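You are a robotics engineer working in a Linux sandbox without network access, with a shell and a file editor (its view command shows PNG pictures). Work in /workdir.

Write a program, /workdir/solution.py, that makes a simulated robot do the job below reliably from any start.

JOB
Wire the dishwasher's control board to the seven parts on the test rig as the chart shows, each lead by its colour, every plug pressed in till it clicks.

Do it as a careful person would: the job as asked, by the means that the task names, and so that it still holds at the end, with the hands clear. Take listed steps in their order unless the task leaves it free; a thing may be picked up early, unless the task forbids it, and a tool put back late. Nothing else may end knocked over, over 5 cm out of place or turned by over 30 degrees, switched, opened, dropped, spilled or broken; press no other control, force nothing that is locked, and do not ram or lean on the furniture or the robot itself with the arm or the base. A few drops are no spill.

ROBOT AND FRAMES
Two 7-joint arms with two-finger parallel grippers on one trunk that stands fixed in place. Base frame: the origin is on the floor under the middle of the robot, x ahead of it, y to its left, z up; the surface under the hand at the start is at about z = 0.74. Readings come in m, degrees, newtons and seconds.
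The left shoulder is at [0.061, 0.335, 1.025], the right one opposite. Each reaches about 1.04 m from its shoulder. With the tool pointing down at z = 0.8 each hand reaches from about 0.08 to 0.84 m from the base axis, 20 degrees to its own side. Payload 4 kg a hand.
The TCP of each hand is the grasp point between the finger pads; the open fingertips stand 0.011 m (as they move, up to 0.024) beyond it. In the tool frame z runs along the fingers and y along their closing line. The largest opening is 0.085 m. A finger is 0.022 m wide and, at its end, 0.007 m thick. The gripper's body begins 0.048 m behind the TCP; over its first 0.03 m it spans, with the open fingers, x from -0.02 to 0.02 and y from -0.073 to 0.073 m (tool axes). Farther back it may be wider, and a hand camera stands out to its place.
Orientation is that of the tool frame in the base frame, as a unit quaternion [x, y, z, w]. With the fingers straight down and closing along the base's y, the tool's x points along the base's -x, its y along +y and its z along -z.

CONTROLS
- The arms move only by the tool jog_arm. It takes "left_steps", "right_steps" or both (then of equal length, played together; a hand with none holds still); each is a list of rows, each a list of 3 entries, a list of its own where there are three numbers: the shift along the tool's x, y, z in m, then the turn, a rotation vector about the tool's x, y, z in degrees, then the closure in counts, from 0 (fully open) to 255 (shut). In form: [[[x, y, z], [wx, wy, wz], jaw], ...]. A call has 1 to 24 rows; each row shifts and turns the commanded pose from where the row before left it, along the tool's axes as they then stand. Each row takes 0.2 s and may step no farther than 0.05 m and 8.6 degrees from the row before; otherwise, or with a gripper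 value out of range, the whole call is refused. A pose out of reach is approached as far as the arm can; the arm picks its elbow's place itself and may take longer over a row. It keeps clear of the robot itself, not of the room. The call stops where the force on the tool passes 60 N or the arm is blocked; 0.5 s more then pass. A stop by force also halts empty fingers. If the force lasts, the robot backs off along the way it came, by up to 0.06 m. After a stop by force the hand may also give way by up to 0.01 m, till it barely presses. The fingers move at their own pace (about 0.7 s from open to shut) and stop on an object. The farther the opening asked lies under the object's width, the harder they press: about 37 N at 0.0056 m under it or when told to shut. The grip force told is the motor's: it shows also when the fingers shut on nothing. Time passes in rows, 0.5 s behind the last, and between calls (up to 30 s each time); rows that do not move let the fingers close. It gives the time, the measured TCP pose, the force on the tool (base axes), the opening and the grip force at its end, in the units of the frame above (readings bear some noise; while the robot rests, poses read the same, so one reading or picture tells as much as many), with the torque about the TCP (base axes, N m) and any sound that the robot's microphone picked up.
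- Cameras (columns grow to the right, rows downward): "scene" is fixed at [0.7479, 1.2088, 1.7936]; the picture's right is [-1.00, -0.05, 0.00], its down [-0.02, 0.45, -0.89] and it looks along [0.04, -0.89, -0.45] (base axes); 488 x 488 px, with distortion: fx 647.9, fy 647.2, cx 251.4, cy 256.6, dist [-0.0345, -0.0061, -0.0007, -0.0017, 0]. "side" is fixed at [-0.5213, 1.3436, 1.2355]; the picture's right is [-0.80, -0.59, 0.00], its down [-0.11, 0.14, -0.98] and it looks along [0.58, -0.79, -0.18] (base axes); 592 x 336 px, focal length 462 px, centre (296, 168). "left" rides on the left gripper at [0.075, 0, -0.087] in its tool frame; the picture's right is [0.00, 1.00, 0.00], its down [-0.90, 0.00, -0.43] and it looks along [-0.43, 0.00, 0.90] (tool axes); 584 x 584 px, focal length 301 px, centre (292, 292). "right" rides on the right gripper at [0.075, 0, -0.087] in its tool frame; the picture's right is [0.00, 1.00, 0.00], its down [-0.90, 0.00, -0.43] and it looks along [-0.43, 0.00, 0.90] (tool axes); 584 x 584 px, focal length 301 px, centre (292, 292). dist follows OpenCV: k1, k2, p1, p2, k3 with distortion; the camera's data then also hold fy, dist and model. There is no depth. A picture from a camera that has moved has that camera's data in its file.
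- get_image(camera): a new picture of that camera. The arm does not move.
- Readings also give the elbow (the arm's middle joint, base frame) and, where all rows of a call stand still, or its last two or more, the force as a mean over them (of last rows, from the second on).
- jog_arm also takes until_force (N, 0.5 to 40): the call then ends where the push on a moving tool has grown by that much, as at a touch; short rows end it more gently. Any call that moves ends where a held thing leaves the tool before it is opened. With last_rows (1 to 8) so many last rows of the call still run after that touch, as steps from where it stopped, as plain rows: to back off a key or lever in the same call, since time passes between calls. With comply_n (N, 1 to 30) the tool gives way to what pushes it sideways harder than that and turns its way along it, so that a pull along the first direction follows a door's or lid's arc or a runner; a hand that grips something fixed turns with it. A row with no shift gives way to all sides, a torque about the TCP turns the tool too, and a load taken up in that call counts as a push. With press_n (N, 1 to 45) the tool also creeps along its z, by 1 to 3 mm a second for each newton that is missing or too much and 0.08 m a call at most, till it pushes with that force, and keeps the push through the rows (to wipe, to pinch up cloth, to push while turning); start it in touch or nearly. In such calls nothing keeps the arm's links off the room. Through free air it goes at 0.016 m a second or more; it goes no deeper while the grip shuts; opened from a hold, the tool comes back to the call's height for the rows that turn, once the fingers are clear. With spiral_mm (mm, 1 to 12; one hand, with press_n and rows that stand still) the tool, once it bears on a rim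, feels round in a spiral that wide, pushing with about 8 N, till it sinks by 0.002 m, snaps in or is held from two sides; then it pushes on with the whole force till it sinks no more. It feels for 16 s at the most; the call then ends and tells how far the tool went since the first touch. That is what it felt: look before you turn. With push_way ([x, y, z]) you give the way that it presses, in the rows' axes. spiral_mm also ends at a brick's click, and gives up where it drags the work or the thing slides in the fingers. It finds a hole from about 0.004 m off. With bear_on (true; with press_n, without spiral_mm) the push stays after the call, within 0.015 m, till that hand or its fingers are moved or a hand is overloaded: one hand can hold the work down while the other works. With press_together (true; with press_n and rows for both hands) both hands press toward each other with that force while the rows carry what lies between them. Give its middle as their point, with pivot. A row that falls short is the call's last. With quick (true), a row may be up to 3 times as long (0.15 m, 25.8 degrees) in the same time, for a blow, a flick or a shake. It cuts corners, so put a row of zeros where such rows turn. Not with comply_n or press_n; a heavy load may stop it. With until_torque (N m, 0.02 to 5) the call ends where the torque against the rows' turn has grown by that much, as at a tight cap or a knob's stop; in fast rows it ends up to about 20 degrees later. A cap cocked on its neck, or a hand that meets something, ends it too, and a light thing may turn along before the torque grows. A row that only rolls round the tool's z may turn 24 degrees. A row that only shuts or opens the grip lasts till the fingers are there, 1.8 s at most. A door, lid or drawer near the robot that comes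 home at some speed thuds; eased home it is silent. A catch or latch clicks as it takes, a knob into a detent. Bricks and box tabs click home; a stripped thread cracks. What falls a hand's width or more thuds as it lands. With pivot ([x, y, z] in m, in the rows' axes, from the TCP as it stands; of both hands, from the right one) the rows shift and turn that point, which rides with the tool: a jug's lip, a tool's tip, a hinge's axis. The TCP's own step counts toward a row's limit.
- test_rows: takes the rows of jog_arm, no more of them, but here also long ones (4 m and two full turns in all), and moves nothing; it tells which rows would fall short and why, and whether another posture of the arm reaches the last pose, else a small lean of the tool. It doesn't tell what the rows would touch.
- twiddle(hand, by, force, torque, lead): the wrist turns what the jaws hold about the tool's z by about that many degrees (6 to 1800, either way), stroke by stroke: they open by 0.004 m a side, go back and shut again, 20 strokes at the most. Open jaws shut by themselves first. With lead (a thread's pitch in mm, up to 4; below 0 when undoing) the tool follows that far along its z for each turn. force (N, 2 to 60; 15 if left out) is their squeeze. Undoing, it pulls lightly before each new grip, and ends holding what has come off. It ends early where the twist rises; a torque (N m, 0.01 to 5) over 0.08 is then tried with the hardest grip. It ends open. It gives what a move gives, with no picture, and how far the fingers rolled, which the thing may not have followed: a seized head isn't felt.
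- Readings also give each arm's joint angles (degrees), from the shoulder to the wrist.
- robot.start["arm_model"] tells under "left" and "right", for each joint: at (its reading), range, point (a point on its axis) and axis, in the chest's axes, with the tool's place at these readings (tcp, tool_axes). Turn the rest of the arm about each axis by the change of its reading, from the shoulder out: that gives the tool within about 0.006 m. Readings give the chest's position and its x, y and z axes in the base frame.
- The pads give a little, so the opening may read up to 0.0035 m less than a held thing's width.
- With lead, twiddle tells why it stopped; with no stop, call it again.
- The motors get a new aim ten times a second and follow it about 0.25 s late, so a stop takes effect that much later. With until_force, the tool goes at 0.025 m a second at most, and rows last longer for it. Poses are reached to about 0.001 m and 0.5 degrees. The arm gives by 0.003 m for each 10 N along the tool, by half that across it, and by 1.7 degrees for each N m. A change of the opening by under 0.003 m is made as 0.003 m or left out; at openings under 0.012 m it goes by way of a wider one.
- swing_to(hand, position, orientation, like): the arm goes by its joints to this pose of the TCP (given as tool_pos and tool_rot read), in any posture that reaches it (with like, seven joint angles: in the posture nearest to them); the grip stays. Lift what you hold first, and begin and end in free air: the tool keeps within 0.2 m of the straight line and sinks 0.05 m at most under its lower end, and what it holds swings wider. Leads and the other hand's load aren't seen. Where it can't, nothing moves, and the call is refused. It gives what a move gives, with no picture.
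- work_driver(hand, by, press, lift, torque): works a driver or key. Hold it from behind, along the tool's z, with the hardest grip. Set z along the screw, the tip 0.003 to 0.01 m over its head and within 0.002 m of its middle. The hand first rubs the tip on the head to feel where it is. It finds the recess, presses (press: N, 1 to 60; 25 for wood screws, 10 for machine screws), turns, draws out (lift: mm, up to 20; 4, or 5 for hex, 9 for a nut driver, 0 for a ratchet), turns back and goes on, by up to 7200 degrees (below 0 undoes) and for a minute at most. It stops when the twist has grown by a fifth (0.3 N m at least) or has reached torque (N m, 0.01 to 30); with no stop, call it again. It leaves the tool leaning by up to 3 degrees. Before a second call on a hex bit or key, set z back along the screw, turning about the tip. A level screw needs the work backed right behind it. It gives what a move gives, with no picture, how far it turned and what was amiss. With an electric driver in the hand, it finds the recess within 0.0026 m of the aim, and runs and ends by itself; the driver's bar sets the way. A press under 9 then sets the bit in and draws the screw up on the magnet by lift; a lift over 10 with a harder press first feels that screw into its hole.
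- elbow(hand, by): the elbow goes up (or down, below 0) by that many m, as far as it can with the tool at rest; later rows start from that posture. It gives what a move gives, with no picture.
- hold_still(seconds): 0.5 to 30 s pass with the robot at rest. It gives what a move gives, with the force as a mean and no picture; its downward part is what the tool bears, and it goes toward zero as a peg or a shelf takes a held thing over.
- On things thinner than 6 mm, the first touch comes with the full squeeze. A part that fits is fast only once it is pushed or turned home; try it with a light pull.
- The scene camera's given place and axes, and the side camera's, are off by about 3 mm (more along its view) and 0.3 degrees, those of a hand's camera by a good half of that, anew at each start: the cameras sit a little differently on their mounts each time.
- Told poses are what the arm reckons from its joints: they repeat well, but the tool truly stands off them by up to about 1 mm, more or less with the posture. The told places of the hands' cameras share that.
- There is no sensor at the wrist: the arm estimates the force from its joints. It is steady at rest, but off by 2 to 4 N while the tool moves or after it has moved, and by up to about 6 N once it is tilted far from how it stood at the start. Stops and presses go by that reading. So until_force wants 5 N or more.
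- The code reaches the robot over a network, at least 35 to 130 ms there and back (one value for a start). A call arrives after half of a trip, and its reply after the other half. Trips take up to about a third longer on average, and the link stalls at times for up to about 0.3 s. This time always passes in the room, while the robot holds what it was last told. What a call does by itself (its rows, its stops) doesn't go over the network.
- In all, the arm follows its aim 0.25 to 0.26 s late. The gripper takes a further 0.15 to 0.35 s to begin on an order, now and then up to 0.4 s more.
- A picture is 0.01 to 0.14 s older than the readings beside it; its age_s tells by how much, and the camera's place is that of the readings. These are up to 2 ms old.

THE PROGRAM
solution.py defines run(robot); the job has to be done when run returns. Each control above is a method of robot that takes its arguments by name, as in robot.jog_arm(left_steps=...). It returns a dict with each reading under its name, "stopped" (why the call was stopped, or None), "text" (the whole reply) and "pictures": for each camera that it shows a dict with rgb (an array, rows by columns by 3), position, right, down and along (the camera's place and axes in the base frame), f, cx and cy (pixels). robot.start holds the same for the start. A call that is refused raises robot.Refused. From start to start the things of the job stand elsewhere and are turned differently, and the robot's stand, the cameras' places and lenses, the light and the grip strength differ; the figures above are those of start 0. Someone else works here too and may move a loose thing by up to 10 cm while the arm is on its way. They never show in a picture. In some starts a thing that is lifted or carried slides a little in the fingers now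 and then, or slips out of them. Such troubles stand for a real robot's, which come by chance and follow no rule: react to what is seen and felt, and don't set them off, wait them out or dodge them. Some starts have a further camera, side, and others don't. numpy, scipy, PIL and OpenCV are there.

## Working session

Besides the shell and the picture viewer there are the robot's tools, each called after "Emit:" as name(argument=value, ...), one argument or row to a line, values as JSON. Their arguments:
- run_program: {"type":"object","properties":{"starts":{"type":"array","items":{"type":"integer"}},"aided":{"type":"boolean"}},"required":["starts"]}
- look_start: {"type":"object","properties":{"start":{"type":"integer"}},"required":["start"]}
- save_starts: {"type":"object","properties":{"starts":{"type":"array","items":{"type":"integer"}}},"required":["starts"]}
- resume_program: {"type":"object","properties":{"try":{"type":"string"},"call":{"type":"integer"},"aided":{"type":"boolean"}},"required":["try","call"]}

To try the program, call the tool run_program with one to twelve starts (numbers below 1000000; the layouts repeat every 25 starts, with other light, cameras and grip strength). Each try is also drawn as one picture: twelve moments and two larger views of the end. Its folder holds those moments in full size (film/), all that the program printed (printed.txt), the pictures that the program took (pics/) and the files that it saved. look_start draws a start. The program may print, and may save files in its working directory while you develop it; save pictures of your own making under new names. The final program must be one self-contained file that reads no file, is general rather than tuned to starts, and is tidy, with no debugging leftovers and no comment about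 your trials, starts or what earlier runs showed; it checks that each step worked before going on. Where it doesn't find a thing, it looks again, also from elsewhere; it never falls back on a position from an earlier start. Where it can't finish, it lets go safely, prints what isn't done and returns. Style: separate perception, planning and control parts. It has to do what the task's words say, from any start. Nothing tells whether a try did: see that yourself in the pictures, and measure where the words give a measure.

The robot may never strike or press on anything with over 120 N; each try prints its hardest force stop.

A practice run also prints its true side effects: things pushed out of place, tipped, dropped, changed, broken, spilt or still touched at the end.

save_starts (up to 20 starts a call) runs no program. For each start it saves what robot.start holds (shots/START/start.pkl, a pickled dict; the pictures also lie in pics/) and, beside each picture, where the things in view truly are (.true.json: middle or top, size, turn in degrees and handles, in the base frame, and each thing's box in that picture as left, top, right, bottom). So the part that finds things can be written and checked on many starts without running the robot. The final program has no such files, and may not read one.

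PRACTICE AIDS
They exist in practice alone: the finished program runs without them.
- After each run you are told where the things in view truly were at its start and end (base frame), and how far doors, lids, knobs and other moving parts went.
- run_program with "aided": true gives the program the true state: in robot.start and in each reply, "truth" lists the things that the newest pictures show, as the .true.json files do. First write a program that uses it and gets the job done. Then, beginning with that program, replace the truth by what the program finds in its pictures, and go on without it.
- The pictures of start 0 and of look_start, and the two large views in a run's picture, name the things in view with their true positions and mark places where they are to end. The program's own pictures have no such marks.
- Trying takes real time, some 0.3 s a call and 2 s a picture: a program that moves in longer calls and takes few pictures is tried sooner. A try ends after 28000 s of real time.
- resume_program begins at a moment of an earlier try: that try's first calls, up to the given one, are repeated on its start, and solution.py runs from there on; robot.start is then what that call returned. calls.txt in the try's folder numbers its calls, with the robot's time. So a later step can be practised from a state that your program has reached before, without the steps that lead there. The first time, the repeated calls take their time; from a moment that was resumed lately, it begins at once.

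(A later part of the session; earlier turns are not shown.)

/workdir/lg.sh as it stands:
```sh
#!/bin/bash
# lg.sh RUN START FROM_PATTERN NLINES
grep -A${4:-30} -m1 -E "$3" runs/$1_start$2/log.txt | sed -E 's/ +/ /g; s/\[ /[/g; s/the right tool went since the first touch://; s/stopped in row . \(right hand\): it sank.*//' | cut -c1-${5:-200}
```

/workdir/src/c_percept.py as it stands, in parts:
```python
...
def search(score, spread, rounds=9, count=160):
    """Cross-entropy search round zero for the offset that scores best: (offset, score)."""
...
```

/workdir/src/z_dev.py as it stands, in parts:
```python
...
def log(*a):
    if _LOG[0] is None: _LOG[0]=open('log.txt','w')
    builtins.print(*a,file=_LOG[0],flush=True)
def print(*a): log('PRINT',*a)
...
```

```bash
cd /workdir; ls runs; ls runs/016*; ls runs/016*/* | head -40; cat tools.py; cat off.py; cat t2.py
```

```text
003_start0
004_start0
005_start0
006_start0
007_start0
007_start2
007_start3
007_start4
008_start2
009_start0
009_start1
009_start11
009_start16
009_start19
009_start22
009_start24
009_start5
009_start6
009_start9
010_start0
010_start1
010_start24
011_start0
011_start1
011_start24
011_start7
012_start0
012_start1
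012_start19
012_start2
012_start24
012_start5
012_start7
012_start9
013_start0
013_start19
013_start2
013_start24
013_start5
013_start9
014_start0
014_start19
014_start2
014_start24
014_start5
014_start9
015_start24
016_start0
016_start27
016_start28
016_start29
016_start31
016_start33
016_start35
016_start7
016_start9
017_start31
017_start33
runs/016_start0:
calls.txt
film
film.png
fits.pkl
log.txt
p001.pkl
p002.pkl
p003.pkl
p004.pkl
p005.pkl
p006.pkl
p007.pkl
p008.pkl
p009.pkl
p010.pkl
p011.pkl
p012.pkl
p013.pkl
p014.pkl
p015.pkl
p016.pkl
p017.pkl
p018.pkl
p019.pkl
p020.pkl
p021.pkl
p022.pkl
p023.pkl
p024.pkl
p025.pkl
p026.pkl
p027.pkl
p028.pkl
p029.pkl
p030.pkl
p031.pkl
p032.pkl
p033.pkl
p034.pkl
p035.pkl
p036.pkl
p037.pkl
p038.pkl
p039.pkl
p040.pkl
p041.pkl
p042.pkl
p043.pkl
p044.pkl
p045.pkl
p046.pkl
p047.pkl
p048.pkl
p049.pkl
p050.pkl
p051.pkl
p052.pkl
p053.pkl
p054.pkl
p055.pkl
p056.pkl
p057.pkl
p058.pkl
p059.pkl
p060.pkl
p061.pkl
p062.pkl
p063.pkl
p064.pkl
p065.pkl
p066.pkl
p067.pkl
p068.pkl
p069.pkl
p070.pkl
p071.pkl
p072.pkl
p073.pkl
p074.pkl
p075.pkl
p076.pkl
p077.pkl
p078.pkl
p079.pkl
p080.pkl
p081.pkl
p082.pkl
p083.pkl
p084.pkl
p085.pkl
p086.pkl
p087.pkl
p088.pkl
p089.pkl
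p090.pkl
p091.pkl
p092.pkl
p093.pkl
p094.pkl
p095.pkl
p096.pkl
p097.pkl
p098.pkl
p099.pkl
p100.pkl
p101.pkl
p102.pkl
p103.pkl
p104.pkl
p105.pkl
p106.pkl
p107.pkl
p108.pkl
p109.pkl
p110.pkl
p111.pkl
p112.pkl
p113.pkl
p114.pkl
p115.pkl
p116.pkl
p117.pkl
p118.pkl
p119.pkl
p120.pkl
p121.pkl
p122.pkl
p123.pkl
p124.pkl
p125.pkl
p126.pkl
p127.pkl
p128.pkl
p129.pkl
p130.pkl
p131.pkl
p132.pkl
p133.pkl
p134.pkl
p135.pkl
p136.pkl
p137.pkl
pics
printed.txt
s0009.pkl
s0018.pkl
s0035.pkl
s0046.pkl
s0050.pkl
s0055.pkl
s0064.pkl
s0070.pkl
s0072.pkl
s0076.pkl
s0082.pkl
s0093.pkl
s0095.pkl
s0112.pkl
s0116.pkl
s0121.pkl
s0130.pkl
s0134.pkl
s0141.pkl
s0145.pkl
s0153.pkl
s0170.pkl
s0185.pkl
s0189.pkl
s0195.pkl
s0204.pkl
s0213.pkl
s0217.pkl
s0222.pkl
s0231.pkl
s0235.pkl
s0244.pkl
s0250.pkl
s0252.pkl
s0260.pkl
s0276.pkl
s0277.pkl
s0286.pkl
s0298.pkl
s0299.pkl
s0311.pkl
s0315.pkl
s0332.pkl
s0334.pkl
s0347.pkl
s0351.pkl
s0356.pkl
s0366.pkl
s0370.pkl
s0375.pkl
s0387.pkl
s0395.pkl
s0413.pkl
s0423.pkl
s0427.pkl
s0432.pkl
s0439.pkl
s0447.pkl
s0455.pkl
s0463.pkl
s0471.pkl
s0480.pkl
s0484.pkl
s0489.pkl
s0497.pkl
s0502.pkl
s0503.pkl
s0511.pkl
s0520.pkl
s0521.pkl
s0529.pkl
s0538.pkl
s0539.pkl
s0551.pkl
s0560.pkl
s0561.pkl
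s0569.pkl
s0578.pkl
s0579.pkl
s0587.pkl
s0596.pkl
s0597.pkl
s0605.pkl
s0614.pkl
s0615.pkl
s0623.pkl
s0628.pkl
s0629.pkl
s0637.pkl
s0646.pkl
s0647.pkl
s0655.pkl
s0664.pkl
s0665.pkl
s0673.pkl
s0682.pkl
s0683.pkl
s0691.pkl
s0700.pkl
s0701.pkl
s0709.pkl
s0718.pkl
s0719.pkl
s0727.pkl
s0736.pkl
s0737.pkl
s0745.pkl
s0750.pkl
s0751.pkl
s0759.pkl
s0768.pkl
s0769.pkl
s0777.pkl
s0786.pkl
s0787.pkl
s0795.pkl
s0804.pkl
s0805.pkl
s0813.pkl
s0822.pkl
s0823.pkl
s0831.pkl
s0840.pkl
s0841.pkl
s0849.pkl
s0858.pkl
s0859.pkl
solution.py

runs/016_start27:
calls.txt
film
film.png
fits.pkl
log.txt
p001.pkl
p002.pkl
p003.pkl
p004.pkl
p005.pkl
p006.pkl
p007.pkl
p008.pkl
p009.pkl
p010.pkl
p011.pkl
p012.pkl
p013.pkl
p014.pkl
p015.pkl
p016.pkl
p017.pkl
p018.pkl
p019.pkl
p020.pkl
p021.pkl
p022.pkl
p023.pkl
p024.pkl
p025.pkl
p026.pkl
p027.pkl
p028.pkl
p029.pkl
p030.pkl
p031.pkl
p032.pkl
p033.pkl
p034.pkl
p035.pkl
p036.pkl
p037.pkl
p038.pkl
p039.pkl
p040.pkl
p041.pkl
p042.pkl
p043.pkl
p044.pkl
p045.pkl
p046.pkl
p047.pkl
p048.pkl
p049.pkl
p050.pkl
p051.pkl
p052.pkl
p053.pkl
p054.pkl
p055.pkl
p056.pkl
p057.pkl
p058.pkl
p059.pkl
p060.pkl
p061.pkl
p062.pkl
p063.pkl
p064.pkl
p065.pkl
p066.pkl
p067.pkl
p068.pkl
p069.pkl
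p070.pkl
p071.pkl
p072.pkl
p073.pkl
p074.pkl
p075.pkl
p076.pkl
p077.pkl
p078.pkl
p079.pkl
p080.pkl
p081.pkl
p082.pkl
p083.pkl
p084.pkl
p085.pkl
pics
printed.txt
s0009.pkl
s0018.pkl
s0035.pkl
s0045.pkl
s0049.pkl
s0057.pkl
s0066.pkl
s0070.pkl
s0075.pkl
s0079.pkl
s0087.pkl
s0105.pkl
s0115.pkl
s0119.pkl
s0125.pkl
s0135.pkl
s0139.pkl
s0146.pkl
s0150.pkl
s0160.pkl
s0177.pkl
s0187.pkl
s0191.pkl
s0197.pkl
s0206.pkl
s0210.pkl
s0215.pkl
s0219.pkl
s0227.pkl
s0244.pkl
s0254.pkl
s0258.pkl
s0263.pkl
s0272.pkl
s0281.pkl
s0285.pkl
s0291.pkl
s0295.pkl
s0303.pkl
s0320.pkl
s0335.pkl
s0339.pkl
s0344.pkl
s0353.pkl
s0357.pkl
s0363.pkl
s0367.pkl
s0375.pkl
s0392.pkl
s0402.pkl
s0406.pkl
s0412.pkl
s0422.pkl
s0426.pkl
s0431.pkl
s0439.pkl
s0447.pkl
s0455.pkl
s0464.pkl
s0472.pkl
s0476.pkl
s0478.pkl
s0483.pkl
s0491.pkl
s0499.pkl
s0507.pkl
s0511.pkl
s0519.pkl
s0536.pkl
s0546.pkl
s0550.pkl
s0555.pkl
s0565.pkl
s0569.pkl
s0574.pkl
solution.py

runs/016_start28:
calls.txt
film
film.png
fits.pkl
log.txt
p001.pkl
p002.pkl
p003.pkl
p004.pkl
p005.pkl
p006.pkl
p007.pkl
p008.pkl
p009.pkl
p010.pkl
p011.pkl
p012.pkl
p013.pkl
p014.pkl
p015.pkl
p016.pkl
p017.pkl
p018.pkl
p019.pkl
p020.pkl
p021.pkl
p022.pkl
p023.pkl
p024.pkl
p025.pkl
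p026.pkl
p027.pkl
p028.pkl
p029.pkl
p030.pkl
p031.pkl
p032.pkl
p033.pkl
p034.pkl
p035.pkl
p036.pkl
p037.pkl
p038.pkl
p039.pkl
p040.pkl
p041.pkl
p042.pkl
p043.pkl
p044.pkl
p045.pkl
p046.pkl
p047.pkl
p048.pkl
p049.pkl
p050.pkl
p051.pkl
p052.pkl
p053.pkl
p054.pkl
p055.pkl
p056.pkl
p057.pkl
p058.pkl
p059.pkl
p060.pkl
p061.pkl
p062.pkl
p063.pkl
p064.pkl
p065.pkl
p066.pkl
p067.pkl
p068.pkl
p069.pkl
p070.pkl
p071.pkl
p072.pkl
p073.pkl
p074.pkl
p075.pkl
p076.pkl
p077.pkl
p078.pkl
p079.pkl
p080.pkl
p081.pkl
p082.pkl
p083.pkl
p084.pkl
p085.pkl
p086.pkl
p087.pkl
pics
printed.txt
s0009.pkl
s0019.pkl
s0036.pkl
s0047.pkl
s0051.pkl
s0056.pkl
s0065.pkl
s0069.pkl
s0074.pkl
s0078.pkl
s0086.pkl
s0103.pkl
s0113.pkl
s0117.pkl
s0122.pkl
s0131.pkl
s0135.pkl
s0140.pkl
s0144.pkl
s0154.pkl
s0171.pkl
s0182.pkl
s0186.pkl
s0191.pkl
s0200.pkl
s0204.pkl
s0210.pkl
s0214.pkl
s0222.pkl
s0240.pkl
s0251.pkl
s0255.pkl
s0260.pkl
s0269.pkl
s0273.pkl
s0278.pkl
s0282.pkl
s0287.pkl
s0288.pkl
s0292.pkl
s0301.pkl
s0302.pkl
s0306.pkl
s0315.pkl
s0316.pkl
s0320.pkl
s0329.pkl
s0330.pkl
s0334.pkl
s0343.pkl
s0344.pkl
s0348.pkl
s0357.pkl
s0358.pkl
s0362.pkl
s0371.pkl
s0372.pkl
s0376.pkl
s0381.pkl
s0382.pkl
s0386.pkl
s0395.pkl
s0396.pkl
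s0400.pkl
s0409.pkl
s0410.pkl
s0414.pkl
s0423.pkl
s0424.pkl
s0428.pkl
s0437.pkl
s0438.pkl
s0442.pkl
s0451.pkl
s0452.pkl
s0456.pkl
s0465.pkl
s0466.pkl
s0470.pkl
s0475.pkl
s0476.pkl
s0480.pkl
s0489.pkl
s0490.pkl
s0494.pkl
s0503.pkl
s0504.pkl
s0508.pkl
s0517.pkl
s0518.pkl
s0522.pkl
s0531.pkl
s0532.pkl
s0536.pkl
s0545.pkl
s0546.pkl
s0550.pkl
s0559.pkl
s0560.pkl
solution.py

runs/016_start29:
calls.txt
film
film.png
fits.pkl
log.txt
p001.pkl
p002.pkl
p003.pkl
p004.pkl
p005.pkl
p006.pkl
p007.pkl
p008.pkl
p009.pkl
p010.pkl
p011.pkl
p012.pkl
p013.pkl
p014.pkl
p015.pkl
p016.pkl
p017.pkl
p018.pkl
p019.pkl
p020.pkl
p021.pkl
p022.pkl
p023.pkl
p024.pkl
p025.pkl
p026.pkl
p027.pkl
p028.pkl
p029.pkl
p030.pkl
p031.pkl
p032.pkl
p033.pkl
p034.pkl
p035.pkl
p036.pkl
p037.pkl
p038.pkl
p039.pkl
p040.pkl
p041.pkl
p042.pkl
p043.pkl
p044.pkl
p045.pkl
p046.pkl
p047.pkl
p048.pkl
p049.pkl
p050.pkl
p051.pkl
p052.pkl
p053.pkl
p054.pkl
p055.pkl
p056.pkl
p057.pkl
p058.pkl
p059.pkl
p060.pkl
p061.pkl
p062.pkl
p063.pkl
p064.pkl
p065.pkl
p066.pkl
p067.pkl
p068.pkl
p069.pkl
p070.pkl
p071.pkl
p072.pkl
p073.pkl
p074.pkl
p075.pkl
p076.pkl
p077.pkl
p078.pkl
p079.pkl
p080.pkl
p081.pkl
p082.pkl
p083.pkl
p084.pkl
p085.pkl
p086.pkl
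p087.pkl
pics
printed.txt
s0009.pkl
s0018.pkl
s0035.pkl
s0046.pkl
s0050.pkl
s0062.pkl
s0066.pkl
s0071.pkl
s0080.pkl
s0084.pkl
s0089.pkl
s0093.pkl
s0101.pkl
s0120.pkl
s0131.pkl
s0135.pkl
s0140.pkl
s0149.pkl
s0153.pkl
s0159.pkl
s0163.pkl
s0172.pkl
s0190.pkl
s0200.pkl
s0204.pkl
s0210.pkl
s0220.pkl
s0224.pkl
s0229.pkl
s0233.pkl
s0241.pkl
s0258.pkl
s0268.pkl
s0272.pkl
s0279.pkl
s0288.pkl
s0292.pkl
s0297.pkl
s0301.pkl
s0309.pkl
s0327.pkl
s0342.pkl
s0346.pkl
s0354.pkl
s0363.pkl
s0367.pkl
s0373.pkl
s0377.pkl
s0385.pkl
s0403.pkl
s0413.pkl
s0417.pkl
s0423.pkl
s0432.pkl
s0436.pkl
s0442.pkl
s0446.pkl
s0455.pkl
s0473.pkl
s0484.pkl
s0488.pkl
s0494.pkl
s0503.pkl
s0507.pkl
s0512.pkl
solution.py

runs/016_start31:
calls.txt
film
film.png
fits.pkl
log.txt
p001.pkl
p002.pkl
p003.pkl
p004.pkl
p005.pkl
p006.pkl
p007.pkl
p008.pkl
p009.pkl
p010.pkl
p011.pkl
p012.pkl
p013.pkl
p014.pkl
p015.pkl
p016.pkl
p017.pkl
p018.pkl
p019.pkl
p020.pkl
p021.pkl
p022.pkl
p023.pkl
p024.pkl
p025.pkl
p026.pkl
p027.pkl
p028.pkl
p029.pkl
p030.pkl
p031.pkl
p032.pkl
p033.pkl
p034.pkl
p035.pkl
p036.pkl
p037.pkl
p038.pkl
p039.pkl
p040.pkl
p041.pkl
p042.pkl
p043.pkl
p044.pkl
p045.pkl
p046.pkl
p047.pkl
p048.pkl
p049.pkl
p050.pkl
p051.pkl
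p052.pkl
p053.pkl
p054.pkl
p055.pkl
p056.pkl
p057.pkl
p058.pkl
p059.pkl
p060.pkl
p061.pkl
p062.pkl
p063.pkl
p064.pkl
p065.pkl
p066.pkl
p067.pkl
p068.pkl
p069.pkl
p070.pkl
p071.pkl
p072.pkl
p073.pkl
p074.pkl
p075.pkl
p076.pkl
p077.pkl
p078.pkl
p079.pkl
p080.pkl
p081.pkl
p082.pkl
p083.pkl
pics
printed.txt
s0009.pkl
s0018.pkl
s0035.pkl
s0046.pkl
s0050.pkl
s0055.pkl
s0064.pkl
s0068.pkl
s0073.pkl
s0082.pkl
s0086.pkl
s0095.pkl
s0113.pkl
s0123.pkl
s0127.pkl
s0134.pkl
s0143.pkl
s0147.pkl
s0152.pkl
s0156.pkl
s0166.pkl
s0183.pkl
s0193.pkl
s0197.pkl
s0203.pkl
s0211.pkl
s0220.pkl
s0229.pkl
s0238.pkl
s0242.pkl
s0247.pkl
s0251.pkl
s0259.pkl
s0276.pkl
s0286.pkl
s0290.pkl
s0295.pkl
s0304.pkl
s0308.pkl
s0313.pkl
s0317.pkl
s0325.pkl
s0342.pkl
s0358.pkl
s0362.pkl
s0367.pkl
s0376.pkl
s0385.pkl
s0389.pkl
s0395.pkl
s0399.pkl
s0407.pkl
s0424.pkl
s0435.pkl
s0439.pkl
s0444.pkl
s0453.pkl
s0462.pkl
s0466.pkl
s0471.pkl
s0475.pkl
s0483.pkl
s0502.pkl
s0512.pkl
s0516.pkl
s0522.pkl
s0531.pkl
s0535.pkl
s0541.pkl
solution.py

runs/016_start33:
calls.txt
film
film.png
fits.pkl
log.txt
p001.pkl
p002.pkl
p003.pkl
p004.pkl
p005.pkl
p006.pkl
p007.pkl
p008.pkl
p009.pkl
p010.pkl
p011.pkl
p012.pkl
p013.pkl
p014.pkl
p015.pkl
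p016.pkl
p017.pkl
p018.pkl
p019.pkl
p020.pkl
p021.pkl
p022.pkl
p023.pkl
p024.pkl
p025.pkl
p026.pkl
p027.pkl
p028.pkl
p029.pkl
p030.pkl
p031.pkl
p032.pkl
p033.pkl
p034.pkl
p035.pkl
p036.pkl
p037.pkl
p038.pkl
p039.pkl
p040.pkl
p041.pkl
p042.pkl
p043.pkl
p044.pkl
p045.pkl
p046.pkl
p047.pkl
p048.pkl
p049.pkl
p050.pkl
p051.pkl
p052.pkl
p053.pkl
p054.pkl
p055.pkl
p056.pkl
p057.pkl
p058.pkl
p059.pkl
p060.pkl
p061.pkl
p062.pkl
p063.pkl
p064.pkl
p065.pkl
p066.pkl
p067.pkl
p068.pkl
p069.pkl
p070.pkl
p071.pkl
p072.pkl
p073.pkl
p074.pkl
p075.pkl
p076.pkl
p077.pkl
p078.pkl
p079.pkl
p080.pkl
p081.pkl
p082.pkl
pics
printed.txt
s0009.pkl
s0019.pkl
s0037.pkl
s0047.pkl
s0051.pkl
s0056.pkl
s0064.pkl
s0072.pkl
s0080.pkl
s0089.pkl
s0093.pkl
s0103.pkl
s0107.pkl
s0115.pkl
s0132.pkl
s0143.pkl
s0147.pkl
s0152.pkl
s0161.pkl
s0172.pkl
s0176.pkl
s0183.pkl
s0187.pkl
s0197.pkl
s0215.pkl
s0225.pkl
s0229.pkl
s0234.pkl
s0243.pkl
s0247.pkl
s0253.pkl
s0257.pkl
s0265.pkl
s0282.pkl
s0293.pkl
s0297.pkl
s0302.pkl
s0313.pkl
s0317.pkl
s0322.pkl
s0326.pkl
s0334.pkl
s0351.pkl
s0361.pkl
s0365.pkl
s0370.pkl
s0379.pkl
s0388.pkl
s0392.pkl
s0397.pkl
s0401.pkl
s0410.pkl
s0427.pkl
s0437.pkl
s0441.pkl
s0447.pkl
s0457.pkl
s0461.pkl
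s0467.pkl
s0471.pkl
s0479.pkl
s0498.pkl
s0508.pkl
s0512.pkl
s0517.pkl
s0527.pkl
s0531.pkl
s0537.pkl
solution.py

runs/016_start35:
calls.txt
film
film.png
fits.pkl
log.txt
p001.pkl
p002.pkl
p003.pkl
p004.pkl
p005.pkl
p006.pkl
p007.pkl
p008.pkl
p009.pkl
p010.pkl
p011.pkl
p012.pkl
p013.pkl
p014.pkl
p015.pkl
p016.pkl
p017.pkl
p018.pkl
p019.pkl
p020.pkl
p021.pkl
p022.pkl
p023.pkl
p024.pkl
p025.pkl
p026.pkl
p027.pkl
p028.pkl
p029.pkl
p030.pkl
p031.pkl
p032.pkl
p033.pkl
p034.pkl
p035.pkl
p036.pkl
p037.pkl
p038.pkl
p039.pkl
p040.pkl
p041.pkl
p042.pkl
p043.pkl
p044.pkl
p045.pkl
p046.pkl
p047.pkl
p048.pkl
p049.pkl
p050.pkl
p051.pkl
p052.pkl
p053.pkl
p054.pkl
p055.pkl
p056.pkl
p057.pkl
p058.pkl
p059.pkl
p060.pkl
p061.pkl
p062.pkl
p063.pkl
p064.pkl
p065.pkl
p066.pkl
p067.pkl
p068.pkl
p069.pkl
p070.pkl
p071.pkl
p072.pkl
p073.pkl
p074.pkl
p075.pkl
p076.pkl
p077.pkl
p078.pkl
p079.pkl
p080.pkl
p081.pkl
p082.pkl
p083.pkl
p084.pkl
p085.pkl
p086.pkl
p087.pkl
pics
printed.txt
s0009.pkl
s0019.pkl
s0036.pkl
s0046.pkl
s0050.pkl
s0063.pkl
s0067.pkl
s0073.pkl
s0081.pkl
s0089.pkl
s0098.pkl
s0102.pkl
s0107.pkl
s0111.pkl
s0119.pkl
s0136.pkl
s0147.pkl
s0151.pkl
s0156.pkl
s0165.pkl
s0169.pkl
s0174.pkl
s0178.pkl
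s0188.pkl
s0205.pkl
s0216.pkl
s0220.pkl
s0227.pkl
s0237.pkl
s0241.pkl
s0248.pkl
s0252.pkl
s0260.pkl
s0278.pkl
s0288.pkl
s0292.pkl
s0298.pkl
s0307.pkl
s0311.pkl
s0316.pkl
s0320.pkl
s0328.pkl
s0349.pkl
s0364.pkl
s0368.pkl
s0375.pkl
s0385.pkl
s0389.pkl
s0394.pkl
s0398.pkl
s0406.pkl
s0424.pkl
s0435.pkl
s0439.pkl
s0444.pkl
s0453.pkl
s0457.pkl
s0462.pkl
s0466.pkl
s0474.pkl
s0491.pkl
s0501.pkl
s0505.pkl
s0510.pkl
s0519.pkl
s0523.pkl
s0528.pkl
solution.py

runs/016_start7:
calls.txt
film
film.png
fits.pkl
log.txt
p001.pkl
p002.pkl
p003.pkl
p004.pkl
p005.pkl
p006.pkl
p007.pkl
p008.pkl
p009.pkl
p010.pkl
p011.pkl
p012.pkl
p013.pkl
p014.pkl
p015.pkl
p016.pkl
p017.pkl
p018.pkl
p019.pkl
p020.pkl
p021.pkl
p022.pkl
p023.pkl
p024.pkl
p025.pkl
p026.pkl
p027.pkl
p028.pkl
p029.pkl
p030.pkl
p031.pkl
p032.pkl
p033.pkl
p034.pkl
p035.pkl
p036.pkl
p037.pkl
p038.pkl
p039.pkl
p040.pkl
p041.pkl
p042.pkl
p043.pkl
p044.pkl
p045.pkl
p046.pkl
p047.pkl
p048.pkl
p049.pkl
p050.pkl
p051.pkl
p052.pkl
p053.pkl
p054.pkl
p055.pkl
p056.pkl
p057.pkl
p058.pkl
p059.pkl
p060.pkl
p061.pkl
p062.pkl
p063.pkl
p064.pkl
p065.pkl
p066.pkl
p067.pkl
p068.pkl
p069.pkl
p070.pkl
p071.pkl
p072.pkl
p073.pkl
p074.pkl
p075.pkl
p076.pkl
p077.pkl
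p078.pkl
p079.pkl
p080.pkl
p081.pkl
p082.pkl
p083.pkl
p084.pkl
p085.pkl
p086.pkl
p087.pkl
p088.pkl
p089.pkl
p090.pkl
p091.pkl
p092.pkl
p093.pkl
p094.pkl
p095.pkl
p096.pkl
p097.pkl
p098.pkl
p099.pkl
p100.pkl
p101.pkl
p102.pkl
p103.pkl
p104.pkl
p105.pkl
p106.pkl
p107.pkl
p108.pkl
p109.pkl
p110.pkl
p111.pkl
p112.pkl
p113.pkl
p114.pkl
p115.pkl
p116.pkl
p117.pkl
p118.pkl
p119.pkl
p120.pkl
p121.pkl
p122.pkl
p123.pkl
p124.pkl
p125.pkl
p126.pkl
p127.pkl
p128.pkl
p129.pkl
p130.pkl
p131.pkl
p132.pkl
p133.pkl
p134.pkl
p135.pkl
p136.pkl
p137.pkl
pics
printed.txt
s0009.pkl
s0018.pkl
s0035.pkl
s0045.pkl
s0049.pkl
s0054.pkl
s0062.pkl
s0070.pkl
s0079.pkl
s0089.pkl
s0093.pkl
s0110.pkl
s0112.pkl
s0129.pkl
s0131.pkl
s0148.pkl
s0151.pkl
s0156.pkl
s0163.pkl
s0171.pkl
s0179.pkl
s0183.pkl
s0191.pkl
s0208.pkl
s0218.pkl
s0222.pkl
s0228.pkl
s0237.pkl
s0241.pkl
s0246.pkl
s0250.pkl
s0256.pkl
s0274.pkl
s0278.pkl
s0285.pkl
s0294.pkl
s0303.pkl
s0307.pkl
s0314.pkl
s0318.pkl
s0327.pkl
s0345.pkl
s0355.pkl
s0360.pkl
s0364.pkl
s0376.pkl
s0380.pkl
s0387.pkl
s0396.pkl
s0400.pkl
s0405.pkl
s0414.pkl
s0418.pkl
s0426.pkl
s0443.pkl
s0453.pkl
s0457.pkl
s0462.pkl
s0472.pkl
s0476.pkl
s0481.pkl
s0489.pkl
s0493.pkl
s0501.pkl
s0518.pkl
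s0528.pkl
s0532.pkl
s0538.pkl
s0548.pkl
s0554.pkl
s0556.pkl
s0560.pkl
s0566.pkl
s0579.pkl
s0581.pkl
s0594.pkl
s0596.pkl
s0614.pkl
s0616.pkl
s0629.pkl
s0631.pkl
s0649.pkl
s0651.pkl
s0673.pkl
s0676.pkl
s0681.pkl
s0685.pkl
s0693.pkl
s0710.pkl
s0714.pkl
s0718.pkl
s0722.pkl
s0732.pkl
s0733.pkl
s0737.pkl
s0747.pkl
s0748.pkl
s0752.pkl
s0762.pkl
s0763.pkl
s0767.pkl
s0777.pkl
s0778.pkl
s0782.pkl
s0792.pkl
s0793.pkl
s0797.pkl
s0808.pkl
s0809.pkl
s0813.pkl
s0825.pkl
s0843.pkl
s0853.pkl
s0857.pkl
s0862.pkl
s0871.pkl
s0875.pkl
s0880.pkl
solution.py

runs/016_start9:
calls.txt
film
film.png
fits.pkl
log.txt
p001.pkl
p002.pkl
p003.pkl
p004.pkl
p005.pkl
p006.pkl
p007.pkl
p008.pkl
p009.pkl
p010.pkl
p011.pkl
p012.pkl
p013.pkl
p014.pkl
p015.pkl
p016.pkl
p017.pkl
p018.pkl
p019.pkl
p020.pkl
p021.pkl
p022.pkl
p023.pkl
p024.pkl
p025.pkl
p026.pkl
p027.pkl
p028.pkl
p029.pkl
p030.pkl
p031.pkl
p032.pkl
p033.pkl
p034.pkl
p035.pkl
p036.pkl
p037.pkl
p038.pkl
p039.pkl
p040.pkl
p041.pkl
p042.pkl
p043.pkl
p044.pkl
p045.pkl
p046.pkl
p047.pkl
p048.pkl
p049.pkl
p050.pkl
p051.pkl
p052.pkl
p053.pkl
p054.pkl
p055.pkl
p056.pkl
p057.pkl
p058.pkl
p059.pkl
p060.pkl
p061.pkl
p062.pkl
p063.pkl
p064.pkl
p065.pkl
p066.pkl
p067.pkl
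p068.pkl
p069.pkl
p070.pkl
p071.pkl
p072.pkl
p073.pkl
p074.pkl
p075.pkl
p076.pkl
p077.pkl
p078.pkl
p079.pkl
p080.pkl
p081.pkl
p082.pkl
p083.pkl
p084.pkl
p085.pkl
p086.pkl
p087.pkl
p088.pkl
p089.pkl
p090.pkl
p091.pkl
p092.pkl
p093.pkl
p094.pkl
p095.pkl
p096.pkl
p097.pkl
p098.pkl
p099.pkl
p100.pkl
p101.pkl
p102.pkl
p103.pkl
p104.pkl
p105.pkl
p106.pkl
p107.pkl
p108.pkl
p109.pkl
p110.pkl
p111.pkl
p112.pkl
p113.pkl
p114.pkl
p115.pkl
p116.pkl
p117.pkl
p118.pkl
p119.pkl
pics
printed.txt
s0009.pkl
s0019.pkl
s0037.pkl
s0048.pkl
s0052.pkl
s0057.pkl
s0066.pkl
s0070.pkl
s0075.pkl
s0079.pkl
s0087.pkl
s0106.pkl
s0116.pkl
s0121.pkl
s0123.pkl
s0132.pkl
s0134.pkl
s0151.pkl
s0155.pkl
s0160.pkl
s0161.pkl
s0166.pkl
s0170.pkl
s0176.pkl
s0183.pkl
s0185.pkl
s0192.pkl
s0194.pkl
s0201.pkl
s0203.pkl
s0210.pkl
s0212.pkl
s0219.pkl
s0222.pkl
s0225.pkl
s0229.pkl
s0239.pkl
s0259.pkl
s0269.pkl
s0273.pkl
s0280.pkl
s0290.pkl
s0294.pkl
s0299.pkl
s0303.pkl
s0311.pkl
s0328.pkl
s0338.pkl
s0342.pkl
s0358.pkl
s0366.pkl
s0375.pkl
s0381.pkl
s0383.pkl
s0387.pkl
s0393.pkl
s0411.pkl
s0413.pkl
s0415.pkl
s0424.pkl
s0426.pkl
s0433.pkl
s0435.pkl
s0442.pkl
s0444.pkl
s0451.pkl
s0453.pkl
s0460.pkl
s0462.pkl
s0469.pkl
s0472.pkl
s0475.pkl
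s0479.pkl
s0484.pkl
s0485.pkl
s0489.pkl
s0498.pkl
s0499.pkl
s0503.pkl
s0512.pkl
s0513.pkl
s0517.pkl
s0526.pkl
s0527.pkl
s0531.pkl
s0540.pkl
s0541.pkl
s0545.pkl
s0554.pkl
s0555.pkl
s0559.pkl
s0568.pkl
s0569.pkl
s0573.pkl
s0578.pkl
s0579.pkl
s0583.pkl
s0592.pkl
s0593.pkl
s0597.pkl
s0606.pkl
s0607.pkl
s0611.pkl
s0620.pkl
s0621.pkl
s0625.pkl
s0634.pkl
s0635.pkl
s0639.pkl
s0648.pkl
s0649.pkl
s0653.pkl
s0662.pkl
s0663.pkl
s0667.pkl
s0672.pkl
s0673.pkl
s0677.pkl
s0686.pkl
s0687.pkl
s0691.pkl
s0700.pkl
s0701.pkl
s0705.pkl
s0714.pkl
s0715.pkl
s0719.pkl
s0728.pkl
s0729.pkl
s0733.pkl
s0742.pkl
s0743.pkl
s0747.pkl
s0756.pkl
s0757.pkl
solution.py
runs/016_start0/calls.txt
runs/016_start0/film.png
runs/016_start0/fits.pkl
runs/016_start0/log.txt
runs/016_start0/p001.pkl
runs/016_start0/p002.pkl
runs/016_start0/p003.pkl
runs/016_start0/p004.pkl
runs/016_start0/p005.pkl
runs/016_start0/p006.pkl
runs/016_start0/p007.pkl
runs/016_start0/p008.pkl
runs/016_start0/p009.pkl
runs/016_start0/p010.pkl
runs/016_start0/p011.pkl
runs/016_start0/p012.pkl
runs/016_start0/p013.pkl
runs/016_start0/p014.pkl
runs/016_start0/p015.pkl
runs/016_start0/p016.pkl
runs/016_start0/p017.pkl
runs/016_start0/p018.pkl
runs/016_start0/p019.pkl
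runs/016_start0/p020.pkl
runs/016_start0/p021.pkl
runs/016_start0/p022.pkl
runs/016_start0/p023.pkl
runs/016_start0/p024.pkl
runs/016_start0/p025.pkl
runs/016_start0/p026.pkl
runs/016_start0/p027.pkl
runs/016_start0/p028.pkl
runs/016_start0/p029.pkl
runs/016_start0/p030.pkl
runs/016_start0/p031.pkl
runs/016_start0/p032.pkl
runs/016_start0/p033.pkl
runs/016_start0/p034.pkl
runs/016_start0/p035.pkl
runs/016_start0/p036.pkl
import pickle, numpy as np, cv2, json
def st(i): return pickle.load(open(f'/workdir/shots/{i}/start.pkl','rb'))
def save(n,im): cv2.imwrite(f'/workdir/v/{n}.png', np.ascontiguousarray(im[...,::-1]) if im.ndim==3 else im)
def tile(ims,n):
    h=max(i.shape[0] for i in ims); w=max(i.shape[1] for i in ims)
    r=(len(ims)+n-1)//n
    out=np.zeros((r*h,n*w,3),np.uint8)
    for k,i in enumerate(ims):
        if i.ndim==2: i=np.dstack([i]*3)
        out[k//n*h:k//n*h+i.shape[0],k%n*w:k%n*w+i.shape[1]]=i
    return out
def lab(im,t):
    im=np.ascontiguousarray(im).copy(); cv2.putText(im,str(t),(4,18),0,0.6,(0,0,0),3); cv2.putText(im,str(t),(4,18),0,0.6,(255,255,0),1); return im
def ld(run,n): return pickle.load(open(f'/workdir/runs/{run}/{n}.pkl','rb'))
def pic(run,n):
    d=ld(run,n); return list(d['pictures'].values())[0]
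def up(im,k): return cv2.resize(np.ascontiguousarray(im),None,fx=k,fy=k,interpolation=cv2.INTER_CUBIC)
def proj(c,P):
    P=np.asarray(P,float); d=P-c['position']; z=d@c['along']
    x,y=d@c['right']/z,d@c['down']/z
    if 'dist' in c and c['dist'] is not None:
        k=c['dist']; r2=x*x+y*y
        if c.get('model','radial')=='radial':
            s=1+k[0]*r2+k[1]*r2**2+k[4]*r2**3
            x,y=x*s+2*k[2]*x*y+k[3]*(r2+2*x*x),y*s+k[2]*(r2+2*y*y)+2*k[3]*x*y
    return np.stack([c['cx']+c['f']*x,c['cy']+c.get('fy',c['f'])*y],-1)
def ray(c,uv):
    uv=np.asarray(uv,float)
    d=c['along']+(uv[...,:1]-c['cx'])/c['f']*c['right']+(uv[...,1:]-c['cy'])/c['f']*c['down']
    return d/np.linalg.norm(d,axis=-1,keepdims=True)
def onz(c,uv,z):
    d=ray(c,uv); return c['position']+d*((z-c['position'][2])/d[...,2:])
def tri(obs):
    A=0;b=0
    for c,uv in obs:
        d=ray(c,uv); M=np.eye(3)-np.outer(d,d); A=A+M; b=b+M@c['position']
    P=np.linalg.solve(A,b); return P,[np.round(proj(c,P)-uv,1).tolist() for c,uv in obs]
def ldp(run,n):
    d=ld(run,n)
    for k,v in d['pictures'].items():
        if v['rgb'].ndim<3: v['rgb']=cv2.imdecode(v['rgb'],1)
    return d
def picp(run,n,cam=None):
    d=ldp(run,n)['pictures']; return d[cam] if cam else list(d.values())[0]
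# offline helpers
from tools import *
import time
for _f in ('a_base','b_model','c_percept','d_plan'): exec(open(f'/workdir/src/{_f}.py').read())
np.set_printoptions(precision=2,suppress=True,linewidth=200)
def hp(d,s): return Pose(d[s+'_tool_pos'],Rotation.from_quat(d[s+'_tool_rot']).as_matrix())
def mkview(d,off,cam=None):
    cam=cam or list(d['pictures'])[0]
    return View(d['pictures'][cam],off[cam],[(hp(d,s),d[s+'_finger_gap']) for s in ('left','right')])
def calib(run):
    s=ldp(run,'start')['pictures']
    return {'right':camera_offset([s['right'],picp(run,'ov')]),'left':camera_offset([s['left'],picp(run,'l0')])}
def draw(v,poses,k=4,half=40,col=(0,255,255),at=None):
    c=v.project((at or poses[0]).apply(BODY[0])); M=np.array([[k,0,(half-c[0])*k],[0,k,(half-c[1])*k]])
    im=cv2.warpAffine((v.rgb*255).astype(np.uint8),M,(2*half*k,2*half*k),flags=cv2.INTER_CUBIC)
    for j,P in enumerate(poses):
        for m,h in (BODY,NOSE):
            C=np.array([[a,b,c_] for a in(-1,1) for b in(-1,1) for c_ in(-1,1)])*h+m
            uv=v.project(P.apply(C))@M[:,:2].T+M[:,2]
            cv2.polylines(im,[cv2.convexHull((uv*16).astype(np.int32))],True,[col,(255,0,255),(255,255,255)][j%3],1,cv2.LINE_AA,4)
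    return im
def pv(run,n):
    d=ldp(run,'p%03d'%n); v=mkview(d,d['off']); v.d=d; v.n=n; return v
def fits(run): return pickle.load(open(f'/workdir/runs/{run}/fits.pkl','rb'))
def tr(v,col,P):
    T=[t for t in v.d['truth'] or [] if t['name']==col+' harness plug']
    if not T: return None
    return min(T,key=lambda t:np.linalg.norm(P.apply([0,0,-.0072])-t['centre']))
import re,glob,numpy as np,sys
num=lambda s:np.array([float(x) for x in re.findall(r'-?\d+\.?\d*',s)])
R=sys.argv[1]
for s in sys.argv[2:]:
    rigz=None; rows=[]; ok=[]; tprev=0
    for l in open(f'runs/{R}_start{s}/log.txt'):
        m=re.search(r'rig \[([^\]]*)\]',l)
        if m and rigz is None: rigz=num(m[1])[2]
        if l.startswith('== plug_in'):
            name=' '.join(l.split('|')[0].split()[2:]); seat=rigz-(0 if ' J' in name else 6); rows.append([name[:3]+' '+name.split(' ',1)[1][:4]])
        m=re.search(r"mv r (\d+) \{'press_n': (\d+)(, 'sp)?.*?\} \[([^\]]*)\].*? f \[([^\]]*)\].* t ([\d.]+)",l)
        if m and m[2]!='2':
            h=num(m[4])[2]-seat-(29.0 if m[1]=='255' else 49.3)
            rows[-1].append('%s%s%s h%.1f f%s%s'%('' if m[1]=='255' else 'T',m[2],'s(%d)'%(float(m[6])-tprev) if m[3] else '',h,','.join('%d'%x for x in num(m[5])),'*' if 'snap' in l else ''))
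        m=re.search(r' t ([\d.]+) c',l)
        if m: tprev=float(m[1])
    print(s,'direct:',' '.join(r[1].split(' f')[0][3:] for r in rows if len(r)==2))
    for r in rows:
        if len(r)>2: print('   ',' | '.join(r)[:210])
```

```bash
cd /workdir; python3 - <<'E'
import re
for s in (27,28,29,31,33,35):
    out=[];step=None;last=None
    for l in open(f'runs/016_start{s}/log.txt'):
        if l.startswith('=='):
            w=l.split()
            if w[1]=='pick' and last and len(out)<7: out.append(last)
        m=re.search(r'mv r .*? q \[([^\]]*)\]',l)
        if m: last=','.join(m[1].split())
    print(s,' | '.join(out))
E
./lg.sh 016 28 "== pick blue" 14 170
```

```text
27 -24,27,-14,114,-8,6,22 | -22,17,-20,121,19,9,-14 | -26,18,-25,121,30,10,-24 | -46,25,-53,120,65,21,-56 | -48,27,-57,119,68,24,-58 | -45,24,-52,120,63,20,-54 | -50,28,-60,120,72,25,-62
28 -40,28,-28,116,22,6,-2 | -43,18,-38,124,36,10,-24 | -58,26,-61,123,67,19,-53 | 5,14,20,125,124,-14,-116 | 42,26,73,126,101,-37,-95 | 41,68,114,126,88,-95,-91 | 42,65,111,126,89,-91,-91
29 -25,27,-12,114,-23,7,38 | -20,16,-13,122,-4,9,12 | -11,15,-2,122,-26,10,33 | -23,16,-17,122,2,8,6 | -35,18,-32,121,32,10,-23 | -20,16,-14,122,-3,9,10 | -34,18,-31,121,32,10,-23
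31 -32,27,-15,114,-25,8,44 | -23,15,-11,122,-23,10,35 | 10,15,29,123,-59,19,69 | -24,15,-13,122,-19,10,31 | -32,16,-23,122,0,9,11 | -28,16,-18,122,-8,9,20 | -34,17,-25,122,6,10,6
33 -34,27,-19,116,-15,6,33 | -36,16,-28,124,9,8,2 | -41,17,-34,123,20,9,-8 | -59,25,-61,123,66,19,-51 | -65,35,-76,123,78,33,-61 | -63,31,-71,123,76,28,-60 | -54,22,-52,124,59,15,-46
35 -25,28,-14,112,-9,8,23 | -23,17,-20,121,18,9,-11 | -27,18,-25,121,28,10,-21 | -42,22,-44,120,55,15,-46 | -43,23,-48,120,60,17,-51 | -39,21,-41,120,52,15,-44 | -31,19,-31,120,38,11,-30
== pick blue | t 410.6 call 282 wall 777
 fit [2] 0.86 [615.2 -654.1 750.1] d [-0. 0.8 2.5] [-2. 0. 0.] vs truth [-0.5 -3.3 0.1] tilt 90 yaw -90.0
 fit [2] 0.83 [653.7 -655.3 750.1] d [0. 0.3 1.3] [0. 0. -0.] vs truth [-0.4 -4.5 0.1] tilt 90 yaw -92.0
 mv r 165 [530. -392.6 960.7] q [47 24 78 124 109 -38 -102] f [-0. 1. -1.] gap 0.0297 t 412.0 c 283 
 mv r 165 [593.4 -595.9 959. ] q [6 75 115 74 91 -110 -175] f [0. 0. 2.] gap 0.0299 t 414.9 c 284 right hand out of reach, approached as far as the arm can: row 10 (row 1
 mv r 165 [594.5 -595.5 957.6] q [6 76 116 73 90 -111 -175] f [-1. 0. -1.] gap 0.0297 t 415.7 c 285 right hand out of reach, approached as far as the arm can: row 1 (row 
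 mv r 165 [594.5 -595.4 955.8] q [6 76 116 74 90 -111 -175] f [1. 1. 1.] gap 0.0297 t 416.5 c 286 right hand out of reach, approached as far as the arm can: row 1 (row 1:
 mv r 165 [594.4 -595.5 954.4] q [5 76 116 73 90 -111 -175] f [-0. -0. 0.] gap 0.0297 t 417.3 c 287 right hand out of reach, approached as far as the arm can: row 1 (row 
!! TROUBLE pick a pose is out of reach
PRINT blue lead: a pose is out of reach
== recover | t 417.3 call 287 wall 783
 mv r 165 [589.4 -592.4 983.2] q [4 76 122 72 87 -117 -175] f [0. 3. -1.] gap 0.0297 t 418.5 c 288 right hand out of reach, approached as far as the arm can: row 2 (row 2
== inspect | t 418.5 call 288 wall 784
 mv r 165 [589.5 -592.3 983.4] q [4 76 122 72 87 -117 -175] f [0. 2. -1.] gap 0.0297 t 419.3 c 289 
 mv r 165 [529. -394.2 959.8] q [41 66 117 124 91 -96 -93] f [1. -0. 0.] gap 0.0297 t 422.0 c 290 
```

```bash
cd /workdir; python3 - <<'E'
import re
on=False
for l in open('runs/016_start28/log.txt'):
    if l.startswith('== pick green'): on=True
    if l.startswith('== pick yellow'): break
    if not on: continue
    if l.startswith('=='): print('\n'+l.split('|')[0],end=' ')
    m=re.search(r'mv r .*? q \[([^\]]*)\]',l)
    if m: print(','.join(m[1].split()),end=' | ')
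E
```

```text
== pick green  -64,26,-69,121,59,25,-45 | 7,63,-68,40,57,98,37 | 3,70,-66,53,60,84,31 | 2,73,-64,55,62,80,31 | 2,74,-64,55,62,78,32 | 2,74,-63,55,62,78,31 | 2,75,-64,55,63,78,31 | 2,75,-65,56,63,78,31 | 2,73,-65,55,61,80,31 | 
== regrip green  4,66,-67,47,57,90,36 | 0,39,-65,67,62,75,-21 | -2,11,-43,115,96,40,-110 | -2,11,-43,115,96,40,-110 | -15,18,-58,94,56,50,-64 | -9,30,-59,69,42,77,-46 | 1,42,-55,41,39,102,-36 | 1,42,-55,41,40,102,-36 | 
== catch green  -15,22,-61,79,44,66,-49 | 
== carry flow meter  -35,20,-66,91,39,54,-41 | -37,32,-52,103,56,31,-43 | -30,35,-41,108,68,22,-56 | 
== plug_in green flow meter  -20,41,-27,107,91,13,-79 | -20,43,-27,108,100,14,-89 | -26,49,-36,111,120,24,-104 | -26,49,-36,111,120,24,-104 | -26,30,-33,120,102,13,-93 | 
== take green  -54,19,-65,116,46,27,-41 | -27,18,-55,114,54,34,-63 | -28,20,-53,116,57,27,-65 | -23,23,-47,115,63,26,-70 | -23,23,-47,115,63,26,-70 | 
== carry J5  -58,30,-52,121,65,14,-41 | 
== plug_in green J5  -17,31,2,123,64,-13,-45 | -14,34,6,124,58,-17,-40 | -15,33,4,123,60,-16,-42 | -9,37,14,127,47,-29,-29 | -9,37,14,127,47,-29,-29 | -22,18,3,134,71,-18,-47 | 
== inspect  -17,8,8,128,115,-20,-94 | 11,11,27,123,136,-19,-127 | 5,14,20,125,124,-14,-116 | 
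```

```bash
cd /workdir; for s in 31 33; do grep TRIAL runs/017_start$s/log.txt | cut -c7-130; echo; done; python3 t2.py 016 27 29 31 33 35 | cut -c1-230
```

```text
A (0, 0) h4.6 d0.7,-0.4 a0.5 f-5,1,10 | h-0.2 d0.8,-0.7 a1.6 f-11,1,36*
B (0, 0) h5.2 d1.1,-0.3 a0.9 f-5,0,11 | h0.7 d1.2,-0.7 a2.4 f-2,0,33*
C (0, 0) h4.2 d0.1,-0.1 a0.6 f-5,0,11 | h-0.1 d-0.0,-0.5 a1.4 f-3,0,2*
A (1.3, 0) h8.5 d1.8,0.9 a0.6 f-4,0,12 | h7.9 d3.0,0.6 a2.2 f-11,1,37 NO
B (1.3, 0) h0.0 d2.5,-0.6 a0.8 f-1,-1,11 | h-2.7 d2.5,-0.7 a2.0 f-3,0,33 NO

A (0, 0) h5.4 d0.6,-0.7 a1.0 f-4,0,10 | h-0.5 d0.7,-0.9 a2.3 f-11,1,35*
B (0, 0) h6.9 d0.1,-0.6 a0.3 f-5,0,11 | h-0.6 d0.6,-0.7 a1.9 f-6,0,31*
C (0, 0) h4.8 d0.2,-0.6 a0.3 f-2,0,10 | h-1.4 d0.4,-1.1 a2.1 f-2,0,4*
A (1.3, 0) h8.2 d1.1,-0.8 a0.4 f-4,0,12 | h7.7 d1.8,-1.0 a1.8 f-11,2,36 NO
B (1.3, 0) h6.2 d0.6,-0.7 a0.5 f-4,0,12 | h-0.6 d0.7,-0.9 a2.1 f-6,1,33*
C (1.3, 0) h8.9 d1.7,0.1 a0.7 f-5,1,12 | h0.1 d0.8,-0.8 a2.2 f-3,0,3*
A (-1.3, 0) h6.0 d-0.2,-0.8 a0.6 f-3,0,11 | h-0.9 d0.5,-0.9 a2.1 f-6,1,34*
B (-1.3, 0) h6.3 d0.2,-0.7 a0.4 f-3,0,11 | h-0.4 d0.8,-1.1 a1.6 f-4,1,32*
C (-1.3, 0) h4.9 d-0.3,-0.8 a0.6 f-4,0,10 | h-0.8 d0.6,-0.9 a2.4 f-3,0,3*
A (0, 1.3) h4.6 d0.4,-0.6 a0.6 f-4,0,10 | h-1.2 d1.2,-1.1 a2.4 f-9,0,35*
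B (0, 1.3) h6.7 d1.2,-0.4 a0.6 f-2,0,11 | h-0.3 d1.3,-0.8 a2.1 f-5,1,32*
C (0, 1.3) h8.9 d0.7,1.7 a0.3 f-4,0,12 | h8.3 d1.8,1.3 a2.1 f-1,0,4 NO
A (-1, -1) h7.3 d-0.1,-0.5 a0.5 f-2,0,11 | h0.2 d-0.1,-1.4 a1.8 f-9,0,35*
B (-1, -1) h6.6 d-0.0,-1.1 a0.5 f-1,0,11 | h-0.7 d0.5,-1.4 a1.8 f-4,1,32*
C (-1, -1) h4.9 d-0.4,-1.2 a0.6 f-4,0,10 | h-0.9 d0.4,-1.1 a2.4 f-1,0,4*
A (2.2, 0) h9.2 d1.9,-0.2 a0.2 f-6,0,12 | h8.5 d3.0,-0.2 a1.6 f-11,2,36 NO
B (2.2, 0) h8.7 d1.9,0.1 a0.8 f-5,0,12 | h-0.8 d0.2,-1.0 a2.2 f-5,-1,26*
C (2.2, 0) h8.8 d2.6,0.5 a0.8 f-5,0,12 | h8.8 d3.9,0.4 a2.9 f0,0,2 NO
A (-2.2, 0) h6.2 d-0.9,-0.6 a0.6 f-1,0,10 | h-0.7 d0.2,-1.1 a2.2 f-7,1,35*
B (-2.2, 0) h6.0 d-0.7,-1.0 a0.9 f-1,0,11 | h0.2 d0.0,-1.2 a2.3 f-5,0,32*
C (-2.2, 0) h8.3 d-2.0,-0.2 a0.5 f-5,0,13 | h2.2 d7.3,-1.4 a2.7 f0,0,0 NO

27 direct: (9) h-0.9 (11) h-2.3 (11) h-1.3 (5) h-0.7 (4) h-1.0 (6) h-0.9 (3) h-0.8 (4) h-2.3 (4) h-2.5 (4) h-1.3
    pur disp | 35s(17) h7.2 f6,1,5 | 30 h0.0 f4,2,27*
    ora J6 | 35s(17) h5.7 f2,1,11 | 30 h-0.2 f0,1,29*
    yel door | 35s(17) h4.7 f9,4,3 | 30 h3.6 f4,3,29 | T30 h-0.5 f4,0,23* | T45 h-0.4 f-1,0,2
    red J3 | 35s(17) h5.8 f12,1,2 | 30 h4.6 f10,2,27 | T30 h2.7 f2,0,30 | T45 h2.6 f1,1,46 | 35s(17) h-1.1 f17,6,1 | 30 h-1.6 f12,6,27 | T30 h3.1 f2,3,29 | T45 h2.9 f2,2,46 | 35s(17) h-0.5 f12,2,2 | 30 h-1.4 f8,2,2
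    red J3 | 35s(13) h-3.1 f2,-1,-2 | 30 h-3.6 f-3,-2,32 | T30 h3.0 f0,-1,30 | T45 h2.7 f0,-1,47 | 35s(13) h-4.4 f2,0,-1 | 30 h-4.4 f-2,0,31 | T30 h-0.0 f2,-1,27* | T45 h-0.4 f1,-1,48
29 direct: (4) h-1.2 (4) h-1.1 (6) h-2.1 (5) h-1.3 (4) h-2.3 (4) h-2.2 (10) h-0.3 (3) h-2.0 (14) h-0.6 (10) h-2.3 (4) h-1.8 (4) h-2.2
    yel door | 35s(17) h2.2 f2,11,8 | 30 h-1.5 f0,10,30*
    blu drai | 35s(17) h8.1 f-2,0,10 | 30 h1.3 f-2,0,29*
31 direct: (4) h-2.8 (7) h-0.1 (9) h-0.3 (4) h-1.5 (4) h-1.9 (3) h0.0 (4) h-2.4 (8) h-0.5 (4) h0.9
    pur J7 | 35s(17) h4.2 f-2,2,8 | 30 h1.4 f-1,2,31 | T30 h-0.1 f3,0,28* | T45 h-0.4 f2,1,47
    ora wate | 35s(17) h4.0 f-2,-1,12 | 30 h-0.6 f-1,0,31*
    gre flow | 35s(17) h3.8 f15,2,4 | 30 h2.6 f11,2,28 | T30 h2.5 f-2,-2,28 | T45 h2.2 f-2,-2,48 | 35s(6) h-4.0 f0,0,0 | 30 h-4.0 f-5,0,30 | T30 h-0.2 f-1,1,25* | T45 h-1.0 f-4,2,48
    blu drai | 35s(17) h2.6 f9,6,5 | 30 h1.9 f5,6,27 | T30 h-0.5 f0,-2,23* | T45 h-0.3 f-3,-1,3
    red heat | 35s(17) h4.1 f11,0,3 | 30 h2.4 f6,0,28 | T30 h-0.4 f0,0,20* | T45 h-0.1 f-1,0,0
33 direct: (14) h-1.2 (4) h0.8 (10) h-1.7 (8) h-0.7 (3) h0.5 (6) h-1.8 (8) h2.0 (11) h-1.9 (5) h1.3
    pur disp | 35s(17) h4.7 f11,3,7 | 30 h3.7 f8,4,28 | T30 h3.0 f-2,0,28 | T45 h2.6 f-4,2,48 | 35s(11) h-3.3 f-1,0,2 | 30 h-3.5 f-6,1,31 | T30 h0.0 f-2,3,27* | T45 h-0.5 f-7,3,50
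    pur J7 | 35s(17) h6.6 f0,4,9 | 30 h5.7 f-4,4,32 | 35s(4) h1.0 f-4,0,5*
    ora wate | 35s(17) h4.3 f8,-1,7 | 30 h3.7 f4,1,30 | T30 h0.2 f2,0,25* | T45 h-0.6 f1,0,46
    ora J6 | 35s(17) h3.7 f-2,0,10 | 30 h-0.8 f-3,1,29*
    blu drai | 35s(17) h7.3 f3,2,10 | 30 h4.3 f2,2,29 | T30 h0.0 f0,0,24* | T45 h0.3 f-2,0,4
35 direct: (16) h-0.5 (10) h-0.9 (4) h-1.4 (15) h-2.8 (4) h-1.4 (4) h-0.9 (9) h-2.4 (5) h-0.4 (11) h-0.8 (4) h0.9
    pur disp | 35s(16) h1.3 f0,1,1 | 30 h0.3 f-6,3,32 | T30 h2.5 f-2,0,27 | T45 h3.5 f-3,3,3 | 35s(4) h-4.1 f-2,1,2*
    gre flow | 35s(17) h4.8 f-1,-1,7 | 30 h-0.4 f-2,-2,30*
    gre J5 | 35s(17) h5.0 f-1,1,8 | 30 h-0.4 f-2,2,29*
    blu drai | 35s(17) h3.6 f-4,-1,11 | 30 h-1.3 f-4,-2,30*
```

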